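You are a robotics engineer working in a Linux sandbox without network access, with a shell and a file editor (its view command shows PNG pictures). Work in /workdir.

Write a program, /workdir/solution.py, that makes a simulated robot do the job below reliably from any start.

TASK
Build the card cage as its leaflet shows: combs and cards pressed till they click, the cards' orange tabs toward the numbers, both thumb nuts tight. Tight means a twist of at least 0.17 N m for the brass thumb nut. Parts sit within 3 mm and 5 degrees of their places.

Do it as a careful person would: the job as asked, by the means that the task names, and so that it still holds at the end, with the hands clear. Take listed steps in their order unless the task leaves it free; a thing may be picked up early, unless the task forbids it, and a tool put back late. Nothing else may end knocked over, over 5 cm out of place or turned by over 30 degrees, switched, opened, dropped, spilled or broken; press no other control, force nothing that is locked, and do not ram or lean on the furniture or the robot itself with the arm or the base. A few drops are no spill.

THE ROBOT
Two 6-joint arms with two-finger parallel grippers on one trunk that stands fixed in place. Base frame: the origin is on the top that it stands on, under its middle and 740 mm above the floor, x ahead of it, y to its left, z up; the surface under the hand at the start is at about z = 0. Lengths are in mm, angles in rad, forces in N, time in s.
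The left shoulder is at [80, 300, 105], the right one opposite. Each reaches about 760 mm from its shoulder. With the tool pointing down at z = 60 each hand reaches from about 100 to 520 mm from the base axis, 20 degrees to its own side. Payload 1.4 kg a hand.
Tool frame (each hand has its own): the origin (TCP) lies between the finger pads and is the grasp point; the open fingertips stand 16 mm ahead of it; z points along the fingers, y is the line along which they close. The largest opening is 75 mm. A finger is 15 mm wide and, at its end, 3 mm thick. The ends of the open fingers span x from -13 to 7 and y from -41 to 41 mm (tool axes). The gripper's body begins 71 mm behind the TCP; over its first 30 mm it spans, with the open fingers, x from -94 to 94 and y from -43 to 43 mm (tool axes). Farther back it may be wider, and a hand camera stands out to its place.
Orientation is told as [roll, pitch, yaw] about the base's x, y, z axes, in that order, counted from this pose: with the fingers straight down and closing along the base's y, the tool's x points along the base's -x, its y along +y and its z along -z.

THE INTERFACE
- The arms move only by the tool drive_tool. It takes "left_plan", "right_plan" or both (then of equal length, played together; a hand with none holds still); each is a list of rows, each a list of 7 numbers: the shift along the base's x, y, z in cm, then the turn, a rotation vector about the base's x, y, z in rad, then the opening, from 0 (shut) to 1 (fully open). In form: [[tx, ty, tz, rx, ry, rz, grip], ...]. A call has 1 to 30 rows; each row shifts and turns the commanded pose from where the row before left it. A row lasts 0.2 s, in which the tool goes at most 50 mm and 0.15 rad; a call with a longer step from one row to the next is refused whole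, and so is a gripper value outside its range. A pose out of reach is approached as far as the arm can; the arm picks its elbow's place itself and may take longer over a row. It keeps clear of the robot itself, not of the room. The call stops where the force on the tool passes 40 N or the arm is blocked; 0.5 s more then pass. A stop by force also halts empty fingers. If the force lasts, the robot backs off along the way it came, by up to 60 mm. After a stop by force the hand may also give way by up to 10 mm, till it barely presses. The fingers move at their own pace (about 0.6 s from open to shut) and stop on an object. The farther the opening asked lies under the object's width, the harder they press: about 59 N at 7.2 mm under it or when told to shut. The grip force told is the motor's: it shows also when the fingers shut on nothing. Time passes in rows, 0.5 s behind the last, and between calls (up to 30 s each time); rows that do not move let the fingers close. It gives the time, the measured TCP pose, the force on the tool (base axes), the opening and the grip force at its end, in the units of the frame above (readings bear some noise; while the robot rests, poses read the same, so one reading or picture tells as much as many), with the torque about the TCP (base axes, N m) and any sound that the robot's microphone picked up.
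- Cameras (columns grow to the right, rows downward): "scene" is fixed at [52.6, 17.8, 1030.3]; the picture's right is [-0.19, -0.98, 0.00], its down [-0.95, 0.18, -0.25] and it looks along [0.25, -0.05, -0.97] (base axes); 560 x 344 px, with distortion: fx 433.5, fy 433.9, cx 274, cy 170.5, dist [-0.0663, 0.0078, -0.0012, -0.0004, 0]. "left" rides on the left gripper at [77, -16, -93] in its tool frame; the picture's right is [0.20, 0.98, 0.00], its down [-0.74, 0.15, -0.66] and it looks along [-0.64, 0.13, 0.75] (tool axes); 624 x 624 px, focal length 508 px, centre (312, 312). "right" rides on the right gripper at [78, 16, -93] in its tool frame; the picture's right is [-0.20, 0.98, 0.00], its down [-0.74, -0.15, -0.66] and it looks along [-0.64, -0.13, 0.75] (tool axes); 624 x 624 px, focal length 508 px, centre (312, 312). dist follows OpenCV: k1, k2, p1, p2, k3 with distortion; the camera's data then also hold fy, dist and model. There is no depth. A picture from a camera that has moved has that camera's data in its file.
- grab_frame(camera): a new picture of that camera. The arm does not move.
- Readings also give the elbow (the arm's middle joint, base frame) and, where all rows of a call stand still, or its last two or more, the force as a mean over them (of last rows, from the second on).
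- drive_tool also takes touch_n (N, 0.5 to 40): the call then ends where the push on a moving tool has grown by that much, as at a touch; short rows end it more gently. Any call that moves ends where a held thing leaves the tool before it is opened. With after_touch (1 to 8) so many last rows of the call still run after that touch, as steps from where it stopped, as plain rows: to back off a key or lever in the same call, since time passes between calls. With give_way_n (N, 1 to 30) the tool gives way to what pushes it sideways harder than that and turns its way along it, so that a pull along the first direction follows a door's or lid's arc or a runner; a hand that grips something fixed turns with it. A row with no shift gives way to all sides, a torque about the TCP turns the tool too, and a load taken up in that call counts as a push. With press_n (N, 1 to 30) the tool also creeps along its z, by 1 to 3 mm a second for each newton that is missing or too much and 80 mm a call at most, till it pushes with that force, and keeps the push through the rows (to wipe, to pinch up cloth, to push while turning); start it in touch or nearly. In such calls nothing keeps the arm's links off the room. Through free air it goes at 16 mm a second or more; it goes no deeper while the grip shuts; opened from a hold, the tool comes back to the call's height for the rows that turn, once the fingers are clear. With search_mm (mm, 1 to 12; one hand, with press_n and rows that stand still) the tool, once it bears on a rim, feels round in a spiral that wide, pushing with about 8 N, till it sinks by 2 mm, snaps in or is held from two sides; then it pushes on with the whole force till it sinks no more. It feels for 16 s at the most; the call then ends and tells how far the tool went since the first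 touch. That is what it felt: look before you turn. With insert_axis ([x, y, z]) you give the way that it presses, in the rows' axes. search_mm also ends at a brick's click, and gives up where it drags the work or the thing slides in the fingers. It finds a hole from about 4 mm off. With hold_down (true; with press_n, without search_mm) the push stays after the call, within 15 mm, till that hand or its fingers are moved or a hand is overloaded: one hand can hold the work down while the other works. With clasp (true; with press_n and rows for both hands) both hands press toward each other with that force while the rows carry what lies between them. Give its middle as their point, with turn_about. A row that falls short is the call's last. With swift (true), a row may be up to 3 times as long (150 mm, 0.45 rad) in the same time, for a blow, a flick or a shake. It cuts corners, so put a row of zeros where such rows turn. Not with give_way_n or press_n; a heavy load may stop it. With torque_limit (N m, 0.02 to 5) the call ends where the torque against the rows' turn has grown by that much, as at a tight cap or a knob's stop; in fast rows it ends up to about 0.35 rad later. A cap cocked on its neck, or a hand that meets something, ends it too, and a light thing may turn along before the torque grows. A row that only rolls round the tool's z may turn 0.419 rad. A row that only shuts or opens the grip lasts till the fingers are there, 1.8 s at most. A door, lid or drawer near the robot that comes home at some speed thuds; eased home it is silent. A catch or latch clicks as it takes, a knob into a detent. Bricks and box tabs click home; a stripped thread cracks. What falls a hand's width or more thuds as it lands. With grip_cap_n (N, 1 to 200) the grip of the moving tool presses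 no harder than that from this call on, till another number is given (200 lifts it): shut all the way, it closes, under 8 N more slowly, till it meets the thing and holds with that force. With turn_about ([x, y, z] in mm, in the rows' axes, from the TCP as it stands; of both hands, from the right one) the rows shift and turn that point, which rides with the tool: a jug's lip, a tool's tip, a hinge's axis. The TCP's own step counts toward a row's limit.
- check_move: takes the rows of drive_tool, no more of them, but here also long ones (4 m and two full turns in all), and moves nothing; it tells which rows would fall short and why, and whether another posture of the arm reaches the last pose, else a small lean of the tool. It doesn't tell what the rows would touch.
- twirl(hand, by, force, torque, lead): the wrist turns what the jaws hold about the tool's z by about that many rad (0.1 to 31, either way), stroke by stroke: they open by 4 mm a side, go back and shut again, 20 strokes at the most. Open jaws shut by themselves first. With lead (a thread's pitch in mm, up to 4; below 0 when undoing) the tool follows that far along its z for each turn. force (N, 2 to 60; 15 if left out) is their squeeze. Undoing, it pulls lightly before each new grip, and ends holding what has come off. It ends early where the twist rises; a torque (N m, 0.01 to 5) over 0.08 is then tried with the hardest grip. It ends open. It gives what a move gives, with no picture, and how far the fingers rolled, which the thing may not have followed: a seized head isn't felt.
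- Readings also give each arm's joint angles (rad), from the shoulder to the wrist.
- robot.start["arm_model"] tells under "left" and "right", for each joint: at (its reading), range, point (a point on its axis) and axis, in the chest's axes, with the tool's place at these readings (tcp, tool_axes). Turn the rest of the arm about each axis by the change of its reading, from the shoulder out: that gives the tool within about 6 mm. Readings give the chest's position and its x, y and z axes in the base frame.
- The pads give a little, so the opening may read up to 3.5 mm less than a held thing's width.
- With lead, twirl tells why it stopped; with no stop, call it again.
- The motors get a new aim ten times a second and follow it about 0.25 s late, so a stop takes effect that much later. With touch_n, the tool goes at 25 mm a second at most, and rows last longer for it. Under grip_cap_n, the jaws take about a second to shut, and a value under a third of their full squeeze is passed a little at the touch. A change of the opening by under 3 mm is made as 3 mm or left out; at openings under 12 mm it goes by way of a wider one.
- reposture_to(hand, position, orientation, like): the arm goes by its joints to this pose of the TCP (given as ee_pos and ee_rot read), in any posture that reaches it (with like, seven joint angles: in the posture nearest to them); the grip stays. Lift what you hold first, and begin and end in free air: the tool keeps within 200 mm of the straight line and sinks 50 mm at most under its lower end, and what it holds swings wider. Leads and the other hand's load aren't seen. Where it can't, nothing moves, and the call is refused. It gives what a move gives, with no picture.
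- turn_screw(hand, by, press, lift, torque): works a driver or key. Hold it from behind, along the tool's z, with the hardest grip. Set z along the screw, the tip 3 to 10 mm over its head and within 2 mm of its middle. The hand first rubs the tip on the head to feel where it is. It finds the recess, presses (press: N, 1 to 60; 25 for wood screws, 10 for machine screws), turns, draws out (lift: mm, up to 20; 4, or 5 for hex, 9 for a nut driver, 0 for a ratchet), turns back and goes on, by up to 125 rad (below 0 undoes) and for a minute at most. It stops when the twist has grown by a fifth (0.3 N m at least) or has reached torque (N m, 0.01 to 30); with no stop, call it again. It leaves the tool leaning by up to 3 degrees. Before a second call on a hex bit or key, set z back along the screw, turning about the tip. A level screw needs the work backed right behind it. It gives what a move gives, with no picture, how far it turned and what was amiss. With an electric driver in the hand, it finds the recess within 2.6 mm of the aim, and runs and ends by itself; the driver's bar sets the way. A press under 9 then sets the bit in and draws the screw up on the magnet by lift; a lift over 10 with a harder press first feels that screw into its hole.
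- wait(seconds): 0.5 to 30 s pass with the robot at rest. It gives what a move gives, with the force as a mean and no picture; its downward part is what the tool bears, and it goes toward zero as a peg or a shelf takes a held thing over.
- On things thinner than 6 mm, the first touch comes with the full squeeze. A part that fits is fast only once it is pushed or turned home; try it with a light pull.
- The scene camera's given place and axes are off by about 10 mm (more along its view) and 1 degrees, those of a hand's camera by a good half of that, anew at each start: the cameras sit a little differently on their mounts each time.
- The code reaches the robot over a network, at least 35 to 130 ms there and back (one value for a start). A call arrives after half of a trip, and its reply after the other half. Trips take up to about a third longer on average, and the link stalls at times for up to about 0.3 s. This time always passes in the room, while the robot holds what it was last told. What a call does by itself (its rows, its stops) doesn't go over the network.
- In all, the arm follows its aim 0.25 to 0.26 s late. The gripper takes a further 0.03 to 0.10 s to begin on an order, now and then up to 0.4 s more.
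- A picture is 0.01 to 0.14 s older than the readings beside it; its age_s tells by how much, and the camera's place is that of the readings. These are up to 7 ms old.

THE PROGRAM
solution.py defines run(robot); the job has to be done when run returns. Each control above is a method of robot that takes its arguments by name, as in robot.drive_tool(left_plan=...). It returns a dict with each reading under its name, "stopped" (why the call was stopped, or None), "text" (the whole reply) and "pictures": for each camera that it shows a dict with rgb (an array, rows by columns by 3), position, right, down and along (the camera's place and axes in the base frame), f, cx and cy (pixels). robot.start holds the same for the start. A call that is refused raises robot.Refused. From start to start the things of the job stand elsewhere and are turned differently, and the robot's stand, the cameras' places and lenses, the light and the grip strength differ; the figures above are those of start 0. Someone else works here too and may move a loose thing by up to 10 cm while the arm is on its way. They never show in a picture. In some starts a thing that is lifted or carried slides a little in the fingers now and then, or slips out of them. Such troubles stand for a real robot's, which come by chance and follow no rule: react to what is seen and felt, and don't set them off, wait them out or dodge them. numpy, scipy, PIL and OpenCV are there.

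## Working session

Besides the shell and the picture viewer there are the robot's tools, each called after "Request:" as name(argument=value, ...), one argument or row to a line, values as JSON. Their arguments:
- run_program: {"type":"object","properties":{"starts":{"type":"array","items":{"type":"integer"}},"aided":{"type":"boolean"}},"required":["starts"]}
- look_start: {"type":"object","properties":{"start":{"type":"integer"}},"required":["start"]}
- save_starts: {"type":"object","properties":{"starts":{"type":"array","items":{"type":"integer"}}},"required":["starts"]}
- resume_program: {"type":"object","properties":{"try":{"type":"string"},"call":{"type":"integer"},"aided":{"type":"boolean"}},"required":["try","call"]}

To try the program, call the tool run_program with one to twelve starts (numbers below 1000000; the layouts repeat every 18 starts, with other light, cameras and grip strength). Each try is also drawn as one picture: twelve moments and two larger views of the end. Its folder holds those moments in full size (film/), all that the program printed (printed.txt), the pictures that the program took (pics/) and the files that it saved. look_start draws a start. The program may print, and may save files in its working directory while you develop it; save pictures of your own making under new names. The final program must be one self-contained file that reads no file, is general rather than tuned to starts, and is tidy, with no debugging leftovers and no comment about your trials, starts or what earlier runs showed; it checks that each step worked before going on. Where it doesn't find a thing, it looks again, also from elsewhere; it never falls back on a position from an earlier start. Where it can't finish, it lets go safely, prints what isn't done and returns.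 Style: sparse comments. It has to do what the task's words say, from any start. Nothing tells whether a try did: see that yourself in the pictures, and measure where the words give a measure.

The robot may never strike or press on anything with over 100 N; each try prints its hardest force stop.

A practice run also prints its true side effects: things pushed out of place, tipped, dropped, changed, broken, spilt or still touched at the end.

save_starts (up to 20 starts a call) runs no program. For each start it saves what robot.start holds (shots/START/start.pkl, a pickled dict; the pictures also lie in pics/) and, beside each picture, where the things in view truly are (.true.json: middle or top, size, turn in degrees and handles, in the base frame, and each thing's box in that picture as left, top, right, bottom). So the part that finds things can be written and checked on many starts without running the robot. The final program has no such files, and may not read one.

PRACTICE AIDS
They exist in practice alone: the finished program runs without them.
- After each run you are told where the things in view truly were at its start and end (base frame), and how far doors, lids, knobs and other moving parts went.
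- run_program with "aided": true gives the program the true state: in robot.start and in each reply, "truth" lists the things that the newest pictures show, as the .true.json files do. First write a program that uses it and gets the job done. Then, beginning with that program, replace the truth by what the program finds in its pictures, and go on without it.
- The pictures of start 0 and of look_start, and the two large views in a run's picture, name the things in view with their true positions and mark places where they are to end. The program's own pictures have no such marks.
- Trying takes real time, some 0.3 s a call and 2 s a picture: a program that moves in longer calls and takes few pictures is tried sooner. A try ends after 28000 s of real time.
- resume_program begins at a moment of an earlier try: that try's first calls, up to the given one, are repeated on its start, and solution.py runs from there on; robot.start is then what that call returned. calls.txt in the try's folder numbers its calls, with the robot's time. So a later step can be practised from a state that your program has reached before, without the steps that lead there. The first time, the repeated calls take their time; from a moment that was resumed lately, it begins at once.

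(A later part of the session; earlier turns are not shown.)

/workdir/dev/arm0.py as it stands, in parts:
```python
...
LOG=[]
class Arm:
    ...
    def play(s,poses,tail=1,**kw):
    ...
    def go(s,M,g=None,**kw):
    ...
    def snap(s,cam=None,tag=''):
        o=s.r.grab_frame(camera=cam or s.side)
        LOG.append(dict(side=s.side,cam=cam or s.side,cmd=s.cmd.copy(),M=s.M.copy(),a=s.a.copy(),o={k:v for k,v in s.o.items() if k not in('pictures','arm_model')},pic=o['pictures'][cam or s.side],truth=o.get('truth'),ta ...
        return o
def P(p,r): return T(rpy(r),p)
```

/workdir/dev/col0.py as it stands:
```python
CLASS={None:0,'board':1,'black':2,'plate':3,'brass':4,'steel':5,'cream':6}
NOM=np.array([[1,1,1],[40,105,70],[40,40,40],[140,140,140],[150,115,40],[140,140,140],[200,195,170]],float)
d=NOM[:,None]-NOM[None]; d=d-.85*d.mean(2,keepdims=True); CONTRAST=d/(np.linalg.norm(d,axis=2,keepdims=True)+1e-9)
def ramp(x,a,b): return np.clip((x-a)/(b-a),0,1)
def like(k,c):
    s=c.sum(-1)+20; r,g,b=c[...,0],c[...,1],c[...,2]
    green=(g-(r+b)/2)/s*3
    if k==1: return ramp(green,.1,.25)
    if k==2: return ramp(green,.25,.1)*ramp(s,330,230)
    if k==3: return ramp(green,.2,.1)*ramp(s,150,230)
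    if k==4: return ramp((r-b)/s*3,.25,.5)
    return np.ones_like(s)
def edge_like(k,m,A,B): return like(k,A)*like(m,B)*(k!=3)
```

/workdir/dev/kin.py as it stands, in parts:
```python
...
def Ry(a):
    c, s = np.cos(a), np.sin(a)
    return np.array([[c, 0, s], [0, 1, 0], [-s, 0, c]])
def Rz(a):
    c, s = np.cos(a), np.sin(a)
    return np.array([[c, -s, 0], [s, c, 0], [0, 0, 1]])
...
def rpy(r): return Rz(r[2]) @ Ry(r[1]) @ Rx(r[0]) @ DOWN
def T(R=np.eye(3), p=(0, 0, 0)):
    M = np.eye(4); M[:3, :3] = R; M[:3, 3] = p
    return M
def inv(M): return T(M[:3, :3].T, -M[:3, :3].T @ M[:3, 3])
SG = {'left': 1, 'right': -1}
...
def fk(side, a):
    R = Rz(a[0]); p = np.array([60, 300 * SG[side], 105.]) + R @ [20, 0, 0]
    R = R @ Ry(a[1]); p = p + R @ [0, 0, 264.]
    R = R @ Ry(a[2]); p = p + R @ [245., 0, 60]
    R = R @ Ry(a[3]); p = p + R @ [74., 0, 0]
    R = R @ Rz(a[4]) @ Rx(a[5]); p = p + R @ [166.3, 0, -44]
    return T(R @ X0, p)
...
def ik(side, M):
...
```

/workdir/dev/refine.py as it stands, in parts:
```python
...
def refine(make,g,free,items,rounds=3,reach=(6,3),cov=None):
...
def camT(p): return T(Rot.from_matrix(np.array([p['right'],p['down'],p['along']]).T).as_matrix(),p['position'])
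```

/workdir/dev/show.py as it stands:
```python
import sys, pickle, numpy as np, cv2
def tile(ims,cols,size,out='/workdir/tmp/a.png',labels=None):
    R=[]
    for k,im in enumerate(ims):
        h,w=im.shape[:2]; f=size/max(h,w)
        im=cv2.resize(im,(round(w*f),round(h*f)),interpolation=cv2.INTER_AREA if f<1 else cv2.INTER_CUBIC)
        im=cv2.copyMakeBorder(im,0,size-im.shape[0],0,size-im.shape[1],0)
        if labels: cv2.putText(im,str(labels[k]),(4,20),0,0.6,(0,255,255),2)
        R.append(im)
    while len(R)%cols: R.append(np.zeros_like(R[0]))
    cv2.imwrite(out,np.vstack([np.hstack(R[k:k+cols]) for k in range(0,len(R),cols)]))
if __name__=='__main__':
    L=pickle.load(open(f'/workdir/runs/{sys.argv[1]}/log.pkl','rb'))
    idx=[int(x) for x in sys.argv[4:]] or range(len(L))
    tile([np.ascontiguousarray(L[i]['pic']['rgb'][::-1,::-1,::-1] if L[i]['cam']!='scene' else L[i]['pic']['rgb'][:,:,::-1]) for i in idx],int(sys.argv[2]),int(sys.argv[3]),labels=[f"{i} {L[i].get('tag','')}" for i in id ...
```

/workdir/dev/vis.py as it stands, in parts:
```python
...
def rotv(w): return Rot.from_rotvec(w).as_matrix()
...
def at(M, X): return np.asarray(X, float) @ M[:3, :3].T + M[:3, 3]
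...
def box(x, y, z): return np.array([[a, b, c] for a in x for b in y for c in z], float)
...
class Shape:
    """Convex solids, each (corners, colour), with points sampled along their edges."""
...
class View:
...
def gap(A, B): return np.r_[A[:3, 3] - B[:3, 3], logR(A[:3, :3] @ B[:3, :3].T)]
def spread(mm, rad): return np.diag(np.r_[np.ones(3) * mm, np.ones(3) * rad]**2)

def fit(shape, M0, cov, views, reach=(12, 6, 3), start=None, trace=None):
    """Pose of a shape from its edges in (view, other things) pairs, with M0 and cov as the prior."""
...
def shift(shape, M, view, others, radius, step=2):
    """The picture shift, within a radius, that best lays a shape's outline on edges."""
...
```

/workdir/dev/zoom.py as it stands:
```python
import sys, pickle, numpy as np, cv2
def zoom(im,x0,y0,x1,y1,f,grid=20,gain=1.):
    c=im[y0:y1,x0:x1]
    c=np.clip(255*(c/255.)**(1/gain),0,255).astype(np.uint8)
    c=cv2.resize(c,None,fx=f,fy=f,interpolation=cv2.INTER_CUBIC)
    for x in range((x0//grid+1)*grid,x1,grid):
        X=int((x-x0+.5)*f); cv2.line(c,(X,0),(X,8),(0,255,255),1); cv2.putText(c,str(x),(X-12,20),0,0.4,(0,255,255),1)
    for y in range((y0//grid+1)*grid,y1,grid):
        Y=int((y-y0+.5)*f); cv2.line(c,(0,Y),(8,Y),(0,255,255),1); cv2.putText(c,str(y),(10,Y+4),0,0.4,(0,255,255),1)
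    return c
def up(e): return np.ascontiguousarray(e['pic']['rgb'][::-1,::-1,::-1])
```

View /workdir/tmp/a.png

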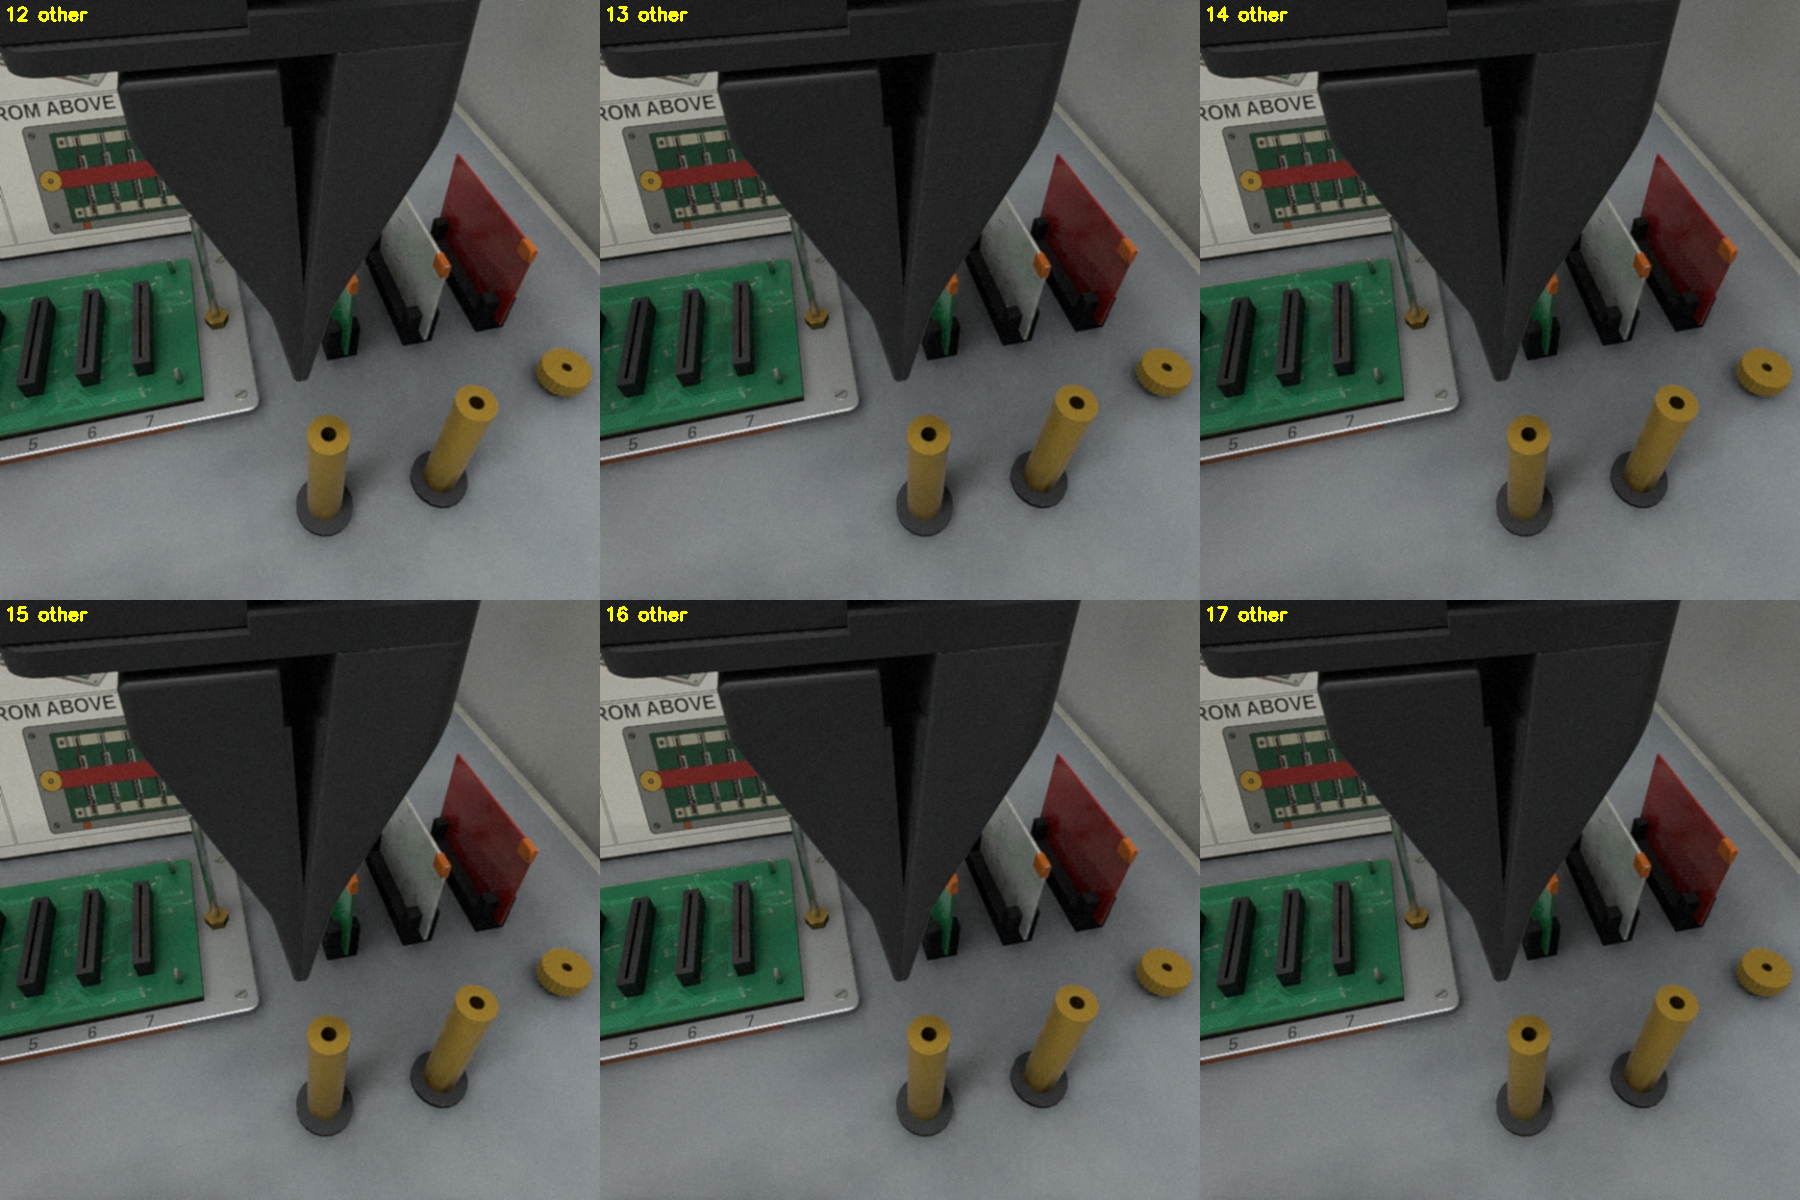

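```bash
cd /workdir/dev; cat > t4.py <<'EOF'
import pickle,time,sys
exec(''.join(open(f).read() for f in ('kin.py','col0.py','vis.py','refine.py')))
from show import tile
np.set_printoptions(precision=2,suppress=True,linewidth=200)
L=pickle.load(open('../runs/004_start5/log.pkl','rb'))
def mk(g):
    W,Lh,sl,sw,sh,ox,pitch,th,t0=g
    S=[(box((-W,W),(-Lh,Lh),(-t0,0)),'board'),(box((-W+.1,W-.1),(-Lh+.1,Lh-.1),(-th,-t0)),'black'),(box((-62,62),(-138,138),(-14,-th)),'plate')]
    S+=[(box((ox-sl,ox+sl),(k*pitch-sw,k*pitch+sw),(0,sh)),'black') for k in range(-3,4)]
    return S
cage=Shape(mk([51.8,111.9,29.22,4.42,12,-3.95,28,6,1.06])); B=T(p=[418,-110,14])
out={}; ims=[]; last={}
for i,e in enumerate(L):
    if e['tag'][0] not in 'ch': continue
    C=camT(e['pic']); v=View(e['pic'],C@last.get(e['side'],np.eye(4))); C0=v.C
    s,sc=shift(cage,B,v,[],70 if e['side'] not in last else 30)
    v.C=v.C@T(rotv(np.array([s[1],-s[0],0])/508))
    tr={};M,cov,share,n=fit(cage,B,spread(15,.08),[(v,[])],reach=(14,10,6,4,3),trace=tr)
    Ct=B@inv(M)@v.C; rms=np.std(tr[id(v)][2][tr[id(v)][3]>.5])
    if share>.3 and rms<.35: last[e['side']]=inv(C)@Ct; v.C=Ct; M,cov,share,n=fit(cage,B,spread(15,.08),[(v,[])],reach=(3,)); out[i]=(Ct,cov)
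    else: print('bad',i,share,rms)
pickle.dump(out,open('../tmp/ct5.pkl','wb'))
EOF
python3 t4.py; cat > t5.py <<'EOF'
import pickle,time,sys
exec(''.join(open(f).read() for f in ('kin.py','col0.py','vis.py','refine.py')))
np.set_printoptions(precision=2,suppress=True,linewidth=200)
L=pickle.load(open('../runs/004_start5/log.pkl','rb')); CT=pickle.load(open('../tmp/ct5.pkl','rb'))
B=T(p=[418,-110,14])
def frames(side,a):
    F=[];R=Rz(a[0]); p=np.array([60,300*SG[side],105.]); F.append((p,np.array([0,0,1.])))
    p=p+R@[20,0,0]; F.append((p,R[:,1])); R=R@Ry(a[1]); p=p+R@[0,0,264.]; F.append((p,R[:,1]))
    R=R@Ry(a[2]); p=p+R@[245.,0,60]; F.append((p,R[:,1])); R=R@Ry(a[3]); p=p+R@[74.,0,0]; F.append((p,R[:,2]))
    R=R@Rz(a[4]); F.append((p,R[:,0])); return F
def grav(side,a):
    F=frames(side,a); M=fk(side,a)
    ms=[((F[1][0]+F[2][0])/2,1.2,1),((F[2][0]+F[3][0])/2,.9,2),((F[3][0]+F[4][0])/2,.45,3),(F[4][0],.35,4),(at(M,[-35,0,-95]),.8,5)]
    return np.array([sum(np.cross(c-p,[0,0,-9.81e-3*m])@ax for c,m,k in ms if k>=j) for j,(p,ax) in enumerate(F)])
I=[i for i in CT if L[i]['tag'][0]=='h']
for i in I:
    d=gap(CT[i][0],camT(L[i]['pic'])); print(L[i]['tag'],d[:3],np.degrees(d[3:]))
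for side in ('right','left'):
    I=[i for i in CT if L[i]['side']==side]
    Cs=[inv(L[i]['M'])@camT(L[i]['pic']) for i in I]; Cm=T(Rot.from_matrix([c[:3,:3] for c in Cs]).mean().as_matrix(),np.mean([c[:3,3] for c in Cs],0))
    A={i:ik(side,camT(L[i]['pic'])@inv(Cm))[0] for i in I}; G={i:grav(side,A[i]) for i in I}
    S={i:np.sign(A[i]-ik(side,L[i-1]['M'])[0]) for i in I}
    for i in I:
        if L[i]['tag'][0]=='h':
            S[i]=S[i-1].copy(); j=int(L[i]['tag'][1]); S[i][j]=-int(L[i]['tag'][2:])
    print(side,'torque range',np.min(list(G.values()),0),np.max(list(G.values()),0))
    for name,use in (('off',[]),('+grav',['g']),('+back',['g','b']),('+gback',['g','b','s']),('+scale',['g','b','s','k'])):
        def res(x,show=False):
            r=[];E=[]
            for i in I:
                a=A[i]+x[:6]
                if 'g' in use: a=a+x[15:21]*G[i]
                if 'b' in use: a=a+x[21:27]*S[i]
                if 's' in use: a=a+x[27:33]*np.tanh(G[i]/.03)*[0,0,0,1,1,1]
                if 'k' in use: a=a+x[33:39]*A[i]
                C=T(p=x[12:15])@fk(side,a)@Cm@T(rotv(x[9:12]),x[6:9])
                d=gap(CT[i][0]@inv(C)@B,B); E.append(d)
                r+=list(np.linalg.cholesky(np.linalg.inv(CT[i][1]+spread(.3,.001))).T@d)
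            if show: print(name,'rms',np.std(E,0)[:3],np.degrees(np.std(E,0)[3:]))
            return np.r_[r,x[:6]/.04,x[6:9]/5,x[9:12]/.01,x[12:15]/[3,3,3],x[15:]/.03]
        s=least_squares(res,np.zeros(39),loss='soft_l1'); res(s.x,True); print('  ',np.degrees(s.x[:6]),s.x[6:9],np.degrees(s.x[9:12]),s.x[12:15],'\n  ',*np.degrees(s.x[15:]).reshape(4,6))
EOF
python3 t5.py
```

```text
bad 37 0.37592867756315007 0.38988859025660955
bad 86 0.3768844221105528 0.4527858425141558
bad 94 0.46886446886446886 0.4092140834506028
h01 [5.93 2.28 0.28] [ 0.67 -0.28 -0.52]
h0-1 [6.28 2.11 0.46] [ 0.7  -0.25 -0.61]
h11 [5.89 2.91 0.16] [ 0.62 -0.23 -0.46]
h1-1 [5.78 2.05 0.37] [ 0.65 -0.29 -0.55]
h21 [5.77 2.44 0.23] [ 0.63 -0.25 -0.52]
h2-1 [6.29 1.72 0.25] [ 0.69 -0.24 -0.71]
h31 [6.19 1.67 0.24] [ 0.69 -0.22 -0.68]
h3-1 [6.19 1.78 0.45] [ 0.66 -0.27 -0.7 ]
h41 [6.05 2.67 0.29] [ 0.68 -0.21 -0.53]
h4-1 [6.01 2.05 0.39] [ 0.66 -0.29 -0.6 ]
h51 [5.91 2.62 0.13] [ 0.62 -0.24 -0.48]
h5-1 [5.98 2.28 0.38] [ 0.62 -0.24 -0.53]
right torque range [ 0.    2.86  4.9  -0.17 -0.29 -0.04] [0.   9.04 5.97 0.91 0.31 0.03]
off rms [0.5  0.7  0.45] [0.1  0.15 0.12]
   [-0.49 -0.1   0.15 -0.79  0.96  0.09] [-0.35  4.9   6.67] [ 0.02 -0.38 -0.27] [-4.19  0.05  1.55] 
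   [0. 0. 0. 0. 0. 0.] [0. 0. 0. 0. 0. 0.] [0. 0. 0. 0. 0. 0.] [0. 0. 0. 0. 0. 0.]
+grav rms [0.45 0.71 0.38] [0.09 0.15 0.11]
   [-0.56 -0.32 -0.49 -0.64  0.96  0.02] [-0.37  5.    6.6 ] [ 0.04 -0.36 -0.26] [-4.28  0.56  0.58] 
   [ 0.    0.03  0.09  0.13 -0.09  1.93] [0. 0. 0. 0. 0. 0.] [0. 0. 0. 0. 0. 0.] [0. 0. 0. 0. 0. 0.]
+back rms [0.43 0.59 0.37] [0.1  0.14 0.1 ]
   [-0.59 -0.2  -0.65 -0.7   0.95  0.01] [-0.37  5.3   6.27] [ 0.04 -0.34 -0.25] [-4.68  0.64  0.55] 
   [-0.    0.03  0.12  0.05 -0.04  1.01] [-0.06 -0.01 -0.01 -0.    0.01 -0.04] [0. 0. 0. 0. 0. 0.] [0. 0. 0. 0. 0. 0.]
+gback rms [0.41 0.59 0.37] [0.1  0.14 0.09]
   [-0.58 -0.23 -0.49 -0.89  0.94  0.01] [-0.4   5.39  6.18] [ 0.04 -0.34 -0.24] [-4.58  0.71  0.82] 
   [-0.    0.03  0.11  0.01 -0.01 -0.13] [-0.06 -0.01 -0.01 -0.    0.01 -0.04] [ 0.    0.   -0.    0.12 -0.01  0.06] [0. 0. 0. 0. 0. 0.]
+scale rms [0.4  0.59 0.37] [0.1  0.14 0.09]
   [-0.66 -0.5  -0.03 -0.83  0.96  0.01] [-0.38  5.4   6.17] [ 0.06 -0.36 -0.26] [-3.93  1.    0.49] 
   [-0.    0.05  0.04  0.06  0.53 -0.09] [-0.06 -0.02 -0.01 -0.01  0.01 -0.04] [-0.   -0.   -0.    0.11 -0.01  0.13] [ 0.16 -0.05  0.02 -0.01  0.31  0.04]
left torque range [ 0.    5.46  5.1   0.25 -0.29 -0.03] [ 0.   11.03  6.06  1.01  0.3   0.04]
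off rms [0.88 7.49 0.62] [0.08 0.26 0.12]
   [ 0.56  0.5   0.11  0.94 -1.54  0.03] [-1.49  3.    2.66] [0.17 0.2  0.23] [1.12 1.32 1.38] 
   [0. 0. 0. 0. 0. 0.] [0. 0. 0. 0. 0. 0.] [0. 0. 0. 0. 0. 0.] [0. 0. 0. 0. 0. 0.]
+grav rms [0.86 7.49 0.58] [0.06 0.26 0.12]
   [ 0.6   0.01  0.13  0.96 -1.55  0.07] [-1.39  2.44  3.03] [0.17 0.2  0.22] [1.47 0.54 1.28] 
   [0.   0.03 0.01 0.18 0.35 0.2 ] [0. 0. 0. 0. 0. 0.] [0. 0. 0. 0. 0. 0.] [0. 0. 0. 0. 0. 0.]
+back rms [0.64 7.51 0.55] [0.06 0.26 0.09]
   [ 0.61  0.4   0.1   0.92 -1.54  0.09] [-1.29  2.58  2.35] [0.12 0.18 0.21] [0.94 0.99 1.81] 
   [ 0.    0.03 -0.03  0.28  0.34 -0.54] [-0.09 -0.05 -0.01  0.03 -0.08 -0.01] [0. 0. 0. 0. 0. 0.] [0. 0. 0. 0. 0. 0.]
+gback rms [0.59 7.53 0.53] [0.05 0.26 0.09]
   [ 0.59  0.45  0.25  0.55 -1.55  0.06] [-1.39  2.67  2.25] [0.1  0.19 0.22] [1.08 1.27 1.99] 
   [ 0.    0.02 -0.05  0.31 -0.06 -0.26] [-0.1  -0.05 -0.01  0.03 -0.1  -0.01] [ 0.    0.    0.    0.31  0.06 -0.03] [0. 0. 0. 0. 0. 0.]
+scale rms [0.61 7.49 0.55] [0.06 0.25 0.1 ]
   [ 0.67  0.98 -0.36  0.97 -1.55  0.09] [-1.25  2.46  2.2 ] [0.1  0.2  0.22] [1.04 0.83 0.54] 
   [ 0.   -0.08 -0.01  0.15  0.72 -0.2 ] [-0.09 -0.06 -0.02  0.02 -0.11 -0.02] [ 0.   -0.    0.    0.53  0.08  0.03] [ 0.08  0.84  0.11 -0.15  0.49  0.06]
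```

```bash
cd /workdir
cat > dev/e3.py <<'EOF'
def run(robot):
    a=Arm(robot,'right'); b=Arm(robot,'left')
    a.go(P([300,-230,150],[0,-.1,0.6])); a.go(P([300,-110,150],[0.7,0,1.57]))
    for p,r,g in (([300,60,140],[0,-.1,0],1),([300,60,140],[0,-.1,0],0),([300,60,140],[0,-.1,-1.57],1),([300,60,140],[0,-.1,-1.57],.2),([300,100,120],[0,-.1,-2.3],.5),([300,100,120],[0,-.1,.7],.5)):
        b.go(P(p,r),g=g,tail=3); a.snap(tag='other'); LOG[-1]['other']=b.M.copy()
    b.go(P([300,260,140],[0,0,0]),g=1)
    a.go(P([300,-230,150],[0,-.1,0.6]))
    rng=np.random.default_rng(0)
    for p,r in (([418,-110,110],[0,-.2,0]),([377,-110,90],[0,0,1.57])):
        q=ik('right',P(p,r))[0]
        for mode in ('plain','dither','dither2','push'):
          for rep in range(3):
            t=q+rng.normal(0,.01,6)
            a.go(fk('right',t+rng.normal(0,.03,6))); a.go(fk('right',t)); c=t.copy(); out=[]
            for it in range(4):
                m=ik('right',a.M)[0]; e=t-m; out.append(np.linalg.norm(a.M[:3,3]-fk('right',t)[:3,3]))
                if it==3: break
                if mode=='plain': c=c+e; a.play([fk('right',c)],tail=1)
                elif mode=='push':
                    D=np.array([.004,.006,.006,.006,.006,.007]); c=np.where(np.abs(e)<.0005,m,t+np.sign(e)*D) if it==0 else np.where(np.abs(e)<.0005,c,np.where(np.sign(e)==np.sign(c-m),c+e,t+np.sign(e)*D)); a.play([fk('right',c)],tail=1)
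                else:
                    if it: c=c+e
                    n=10 if mode=='dither' else 20
                    a.play([fk('right',c+(-1)**k*(1-k/n)*np.array([.01,.013,-.016,.016,.014,.016])) for k in range(n)]+[fk('right',c)],tail=1)
            print(mode,np.round(out,2),np.round(e*1000,1),np.round((c-t)*1000,1))
    pickle.dump(LOG,open('log.pkl','wb'))
EOF
cat dev/kin.py dev/arm0.py dev/e3.py > solution.py; cd dev; python3 -c "
from kin import *
print(ik('right',T(rpy([0.7,0,1.57]),[300,-110,150])),ik('right',T(rpy([0,-.7,1.57]),[300,-110,150])))"
```

```text
(array([ 0.59291016,  0.8294741 , -0.80748858,  2.15829404,  0.36869587,
       -1.09425676]), np.float64(-0.6232940426903604)) (array([ 0.45207519, -0.1175884 ,  0.32684523,  1.00844195,  0.61784134,
       -1.00417525]), np.float64(0.5265580533941192))
```

```bash
cd /workdir; sed -i 's/a.go(P(\[300,-110,150\],\[0.7,0,1.57\]))/a.go(P([300,-100,200],[0,-.7,1.57]))/' dev/e3.py; cat dev/kin.py dev/arm0.py dev/e3.py > solution.py
```

```text
(no output)
```

Request:
run_program(
  starts=[5],
  aided=true,
)

```text
start 5: the program ran to its end; ended at 260 s after 136 calls; force stops 0; side effects: none; picture: runs/005_start5/film.png
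truly, at the start (base frame, mm): spacer pillar middle [303.0, -270.0, 38.0], turned -90.0 degrees; spacer pillar middle [303.0, -325.0, 38.0], turned -90.0 degrees; locking bar middle [197.0, -133.0, 12.0], turned -99.0 degrees; guide comb middle [325.0, 223.0, 6.0], turned -175.0 degrees; guide comb middle [260.0, -116.0, 18.0], turned -86.0 degrees; power card middle [418.0, -391.0, 37.0], turned -90.0 degrees; processor card middle [418.0, 79.0, 37.0], turned -90.0 degrees; memory card middle [418.0, 169.0, 37.0], turned -90.0 degrees; memory card middle [418.0, -301.0, 37.0], turned -90.0 degrees; video card middle [288.0, 89.0, 37.0], turned -90.0 degrees; sound card middle [418.0, 124.0, 37.0], turned -90.0 degrees; port card middle [418.0, -346.0, 37.0], turned -90.0 degrees; brass thumb nut middle [296.0, 38.0, 7.0], turned -67.0 degrees; brass thumb nut middle [340.0, -409.0, 7.0], turned -46.0 degrees; scrap tray middle [398.0, 315.0, 11.0], turned -90.0 degrees; steel thumb nut middle [374.0, 474.0, 76.0], turned -90.0 degrees
truly, at the end (base frame, mm): spacer pillar middle [303.0, -270.0, 38.0], turned -90.0 degrees; locking bar middle [197.0, -133.0, 12.0], turned -99.0 degrees; guide comb middle [325.0, 223.0, 6.0], turned -175.0 degrees; guide comb middle [260.0, -116.0, 18.0], turned -86.0 degrees; power card middle [418.0, -391.0, 37.0], turned -90.0 degrees; processor card middle [418.0, 79.0, 37.0], turned -90.0 degrees; memory card middle [418.0, 169.0, 37.0], turned -90.0 degrees; video card middle [288.0, 89.0, 37.0], turned -90.0 degrees; sound card middle [418.0, 124.0, 37.0], turned -90.0 degrees; port card middle [418.0, -346.0, 37.0], turned -90.0 degrees; brass thumb nut middle [296.0, 38.0, 7.0], turned -67.0 degrees; scrap tray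 middle [398.0, 315.0, 11.0], turned -90.0 degrees; leaflet middle [603.0, -110.0, 133.0], turned -91.0 degrees; steel thumb nut middle [374.0, 474.0, 76.0], turned -90.0 degrees; cooling fan middle [374.0, 530.0, 62.0], turned -90.0 degrees; heat sink middle [374.0, 530.0, 47.0], turned -90.0 degrees
plain [2.45 0.46 0.46 0.95] [-3.  -0.5  0.6 -1.5  2.6 -4.2] [ 3.4 -5.9  4.8  1.7 -1.   6.9]
plain [1.71 0.13 1.55 1.08] [ 2.8  0.2 -4.4  2.8 -6.4  3.7] [-0.7 -3.7  3.4 -0.9  2.4 -2.2]
plain [1.37 0.75 1.   0.49] [ 0.   0.6 -1.8  3.6 -0.5  2. ] [ 2.1  6.  -8.2  2.1 -6.4 -4.6]
dither [2.18 1.89 2.19 0.79] [-0.1  0.1 -2.6  0.5 -0.2 -1.3] [ 1.4 -3.4  7.3 -4.4  1.3 -0.8]
dither [1.2  0.71 0.57 1.93] [ 1.1  2.1  0.4  5.8  1.6 -1.8] [-0.1  0.1 -1.6 -3.   0.5 -2. ]
dither [1.66 1.13 0.6  1.47] [ 2.3 -0.5 -4.   3.1 -1.5  3.8] [ 0.9  1.2  4.4 -5.4  0.4 -0.8]
dither2 [1.4  1.52 1.54 0.99] [ 1.   2.3 -4.8  2.   0.9  2.5] [ 1.2  1.   1.8 -3.3  0.7 -3.5]
dither2 [1.37 1.03 0.29 0.37] [-1.1 -1.4  2.7 -3.1  0.4  2.4] [ 0.3  4.8 -6.5  2.2  1.5 -4.2]
dither2 [2.14 1.71 0.75 0.61] [-0.3  1.  -1.   2.6 -0.9 -2.1] [-1.4  3.9 -3.8 -2.   1.3 -0.9]
push [2.57 0.66 4.18 2.35] [-0.8  8.3 -6.6 -0.4 -2.7 -3.9] [-0.5 -6.  -1.3 -0.3  6.   7. ]
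push [1.26 1.79 1.72 2.88] [ -3.2   7.6 -10.3  -0.6  -0.4   2.1] [ 4.  -6.   6.  -1.1  6.  -7. ]
push [2.   0.36 0.77 0.51] [ 0.1  0.5  0.8 -2.1  2.1 -3.9] [ -0.3   8.3 -11.1   7.9   1.1   7. ]
plain [0.49 0.23 1.46 0.54] [-0.1 -4.4  7.8 -6.1 -0.9 -0.5] [-2.3  7.4 -7.1  3.3 -0.2  0.5]
plain [0.89 0.21 1.39 0.96] [-0.6  2.4  0.2  0.4 -0.3  0.9] [-1.5  3.  -7.3  2.6  2.5 -6.7]
plain [2.13 1.06 0.63 0.86] [-1.   0.5 -1.5  3.3 -1.8  1.3] [-1.8  1.1 -2.5 -4.3  6.5 -1.1]
dither [0.59 0.8  1.25 0.65] [-0.5 -0.4  2.  -1.1  3.2  0.8] [-1.4  4.6 -4.4 -0.4 -1.9 -3.9]
dither [0.94 1.04 0.39 0.39] [ 0.6 -1.1  0.3 -0.8 -1.3 -1.3] [-0.7  2.7 -1.8 -0.   0.4 -3.4]
dither [1.48 1.36 0.67 0.85] [ 0.7  2.9 -5.4  3.   1.6 -1.6] [-1.9 -0.1  4.  -4.7  0.6 -3.5]
dither2 [1.77 1.47 0.47 1.64] [ 1.7  1.9  3.9 -2.4 -1.4  1.6] [-2.2  4.4 -6.4 -0.3 -0.7 -2.6]
dither2 [2.9  1.87 1.08 0.69] [ 0.7  1.7 -3.8  2.4  1.4 -2.1] [-1.2  2.8  2.3 -3.7 -1.7 -0.9]
dither2 [1.08 1.92 0.75 0.53] [0.7 0.2 0.2 0.8 1.  0.7] [-1.4  5.5 -4.  -1.4 -1.2 -6.2]
push [1.29 1.33 2.93 3.2 ] [ 2.9  6.4  0.4 -8.1 -1.9 -2.1] [-1.9 -6.  -2.6  6.  -1.9  7. ]
push [2.04 1.03 5.2  3.6 ] [-1.5  5.9  5.5 -1.6 -0.7  3.4] [ -2.5  -6.   -5.1  -6.   -2.2 -11. ]
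push [2.14 2.09 2.04 3.96] [ 0.5  8.6 -8.7 -6.2 -1.9 -6.5] [-2.9 -6.   6.   6.   3.   7. ]
```

```bash
cd /workdir; cat runs/005_start5/printed.txt; python3 dev/show.py 005_start5 3 600
```

```text
plain [2.45 0.46 0.46 0.95] [-3.  -0.5  0.6 -1.5  2.6 -4.2] [ 3.4 -5.9  4.8  1.7 -1.   6.9]
plain [1.71 0.13 1.55 1.08] [ 2.8  0.2 -4.4  2.8 -6.4  3.7] [-0.7 -3.7  3.4 -0.9  2.4 -2.2]
plain [1.37 0.75 1.   0.49] [ 0.   0.6 -1.8  3.6 -0.5  2. ] [ 2.1  6.  -8.2  2.1 -6.4 -4.6]
dither [2.18 1.89 2.19 0.79] [-0.1  0.1 -2.6  0.5 -0.2 -1.3] [ 1.4 -3.4  7.3 -4.4  1.3 -0.8]
dither [1.2  0.71 0.57 1.93] [ 1.1  2.1  0.4  5.8  1.6 -1.8] [-0.1  0.1 -1.6 -3.   0.5 -2. ]
dither [1.66 1.13 0.6  1.47] [ 2.3 -0.5 -4.   3.1 -1.5  3.8] [ 0.9  1.2  4.4 -5.4  0.4 -0.8]
dither2 [1.4  1.52 1.54 0.99] [ 1.   2.3 -4.8  2.   0.9  2.5] [ 1.2  1.   1.8 -3.3  0.7 -3.5]
dither2 [1.37 1.03 0.29 0.37] [-1.1 -1.4  2.7 -3.1  0.4  2.4] [ 0.3  4.8 -6.5  2.2  1.5 -4.2]
dither2 [2.14 1.71 0.75 0.61] [-0.3  1.  -1.   2.6 -0.9 -2.1] [-1.4  3.9 -3.8 -2.   1.3 -0.9]
push [2.57 0.66 4.18 2.35] [-0.8  8.3 -6.6 -0.4 -2.7 -3.9] [-0.5 -6.  -1.3 -0.3  6.   7. ]
push [1.26 1.79 1.72 2.88] [ -3.2   7.6 -10.3  -0.6  -0.4   2.1] [ 4.  -6.   6.  -1.1  6.  -7. ]
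push [2.   0.36 0.77 0.51] [ 0.1  0.5  0.8 -2.1  2.1 -3.9] [ -0.3   8.3 -11.1   7.9   1.1   7. ]
plain [0.49 0.23 1.46 0.54] [-0.1 -4.4  7.8 -6.1 -0.9 -0.5] [-2.3  7.4 -7.1  3.3 -0.2  0.5]
plain [0.89 0.21 1.39 0.96] [-0.6  2.4  0.2  0.4 -0.3  0.9] [-1.5  3.  -7.3  2.6  2.5 -6.7]
plain [2.13 1.06 0.63 0.86] [-1.   0.5 -1.5  3.3 -1.8  1.3] [-1.8  1.1 -2.5 -4.3  6.5 -1.1]
dither [0.59 0.8  1.25 0.65] [-0.5 -0.4  2.  -1.1  3.2  0.8] [-1.4  4.6 -4.4 -0.4 -1.9 -3.9]
dither [0.94 1.04 0.39 0.39] [ 0.6 -1.1  0.3 -0.8 -1.3 -1.3] [-0.7  2.7 -1.8 -0.   0.4 -3.4]
dither [1.48 1.36 0.67 0.85] [ 0.7  2.9 -5.4  3.   1.6 -1.6] [-1.9 -0.1  4.  -4.7  0.6 -3.5]
dither2 [1.77 1.47 0.47 1.64] [ 1.7  1.9  3.9 -2.4 -1.4  1.6] [-2.2  4.4 -6.4 -0.3 -0.7 -2.6]
dither2 [2.9  1.87 1.08 0.69] [ 0.7  1.7 -3.8  2.4  1.4 -2.1] [-1.2  2.8  2.3 -3.7 -1.7 -0.9]
dither2 [1.08 1.92 0.75 0.53] [0.7 0.2 0.2 0.8 1.  0.7] [-1.4  5.5 -4.  -1.4 -1.2 -6.2]
push [1.29 1.33 2.93 3.2 ] [ 2.9  6.4  0.4 -8.1 -1.9 -2.1] [-1.9 -6.  -2.6  6.  -1.9  7. ]
push [2.04 1.03 5.2  3.6 ] [-1.5  5.9  5.5 -1.6 -0.7  3.4] [ -2.5  -6.   -5.1  -6.   -2.2 -11. ]
push [2.14 2.09 2.04 3.96] [ 0.5  8.6 -8.7 -6.2 -1.9 -6.5] [-2.9 -6.   6.   6.   3.   7. ]
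```

View /workdir/tmp/a.png

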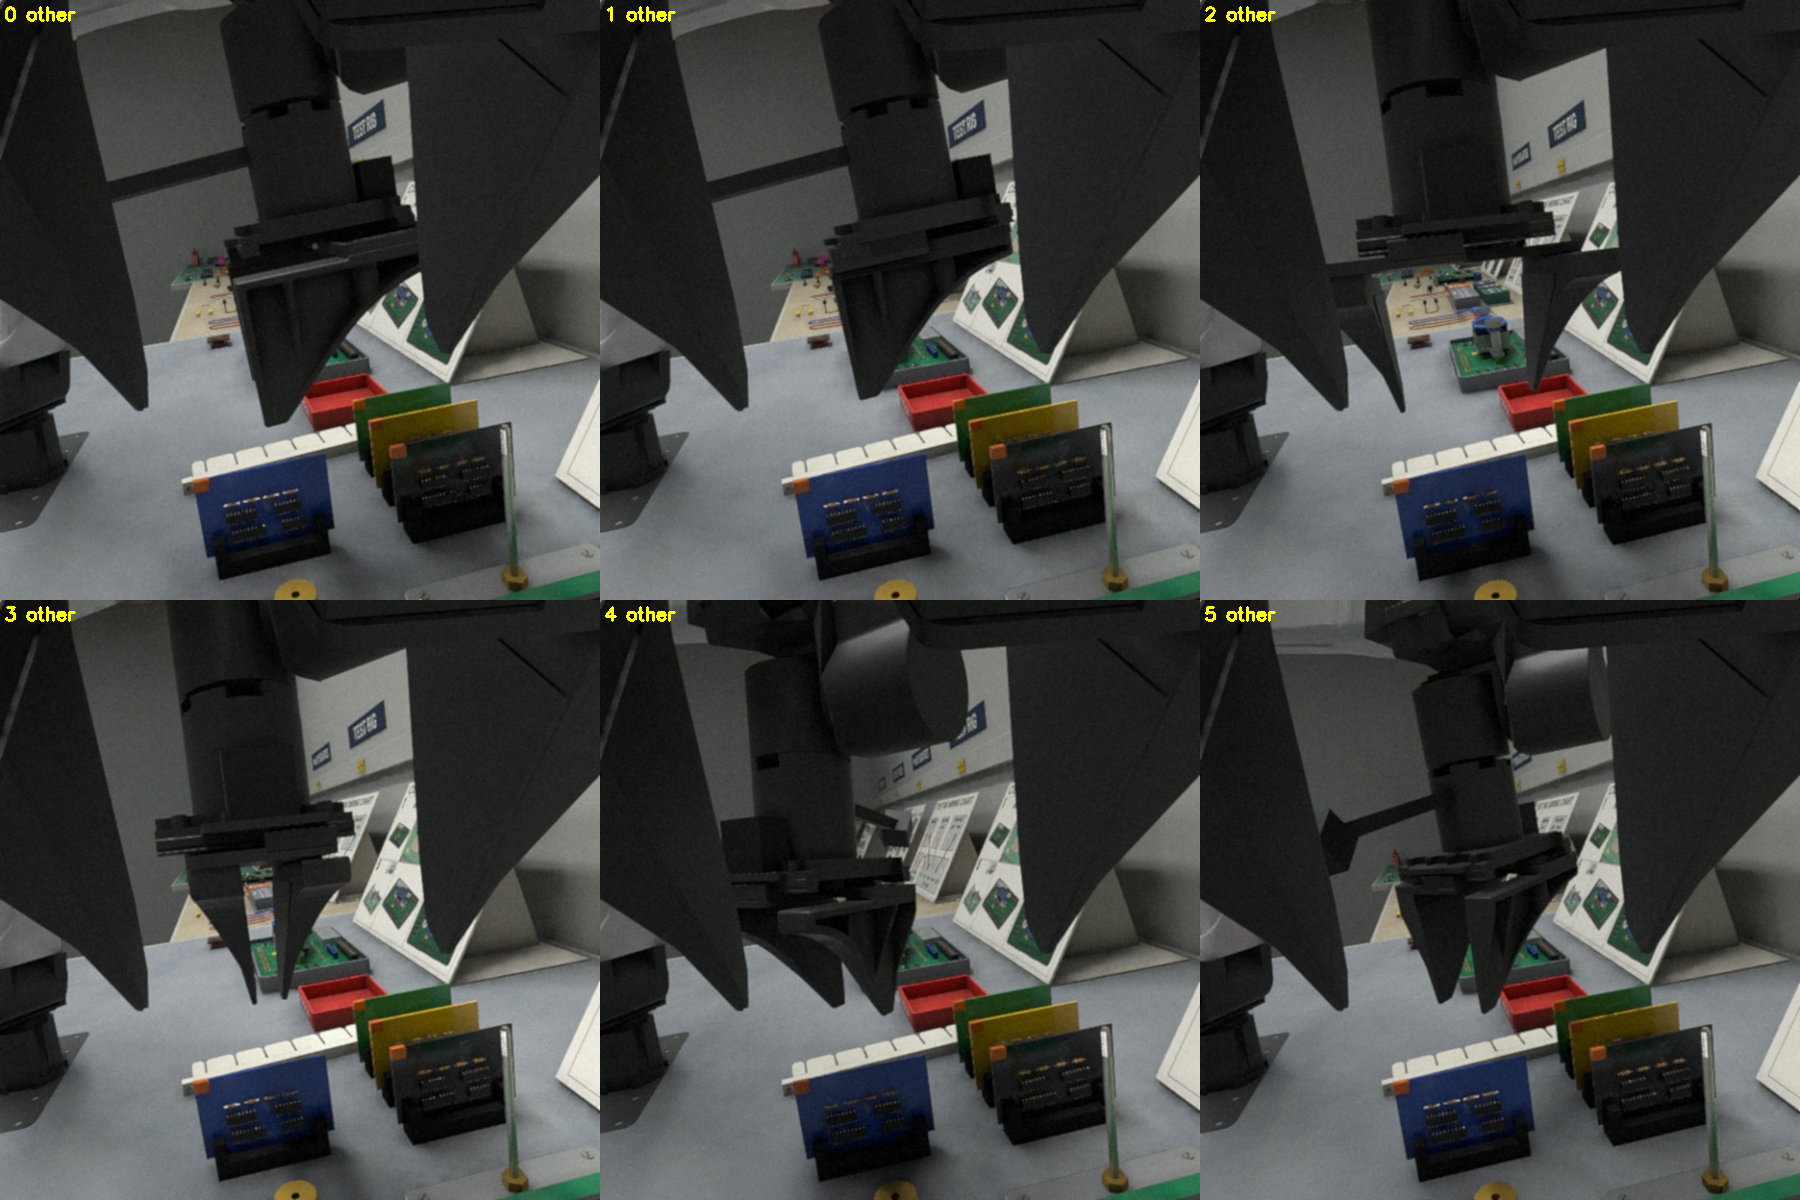

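```bash
cd /workdir/dev; python3 -c "
from zoom import *
L=pickle.load(open('../runs/004_start5/log.pkl','rb'))
print([e['o'][e['side']+'_grip_width'] for e in L[:12]])
a=[zoom(up(L[i]),0,0,624,420,1.45,gain=2,grid=40) for i in (0,2,6,8)]
L=pickle.load(open('../runs/005_start5/log.pkl','rb'))
b=[zoom(up(L[1]),220,190,440,430,4,gain=2)[:600,:880],zoom(up(L[3]),150,230,370,430,4,gain=2)[200:800,:880]]
b[0]=zoom(up(L[1]),220,190,440,430,4,gain=2)[360:960,:880]
a=np.vstack([np.hstack(a[:2]),np.hstack(a[2:])]); b=np.hstack(b)
cv2.imwrite('../tmp/a.png',np.vstack([a[:,:1760],b]))
"
```

```text
[74.9, 60.1, 44.9, 30.0, 14.9, 0.0, 74.9, 60.1, 44.9, 30.0, 14.9, 0.0]
```

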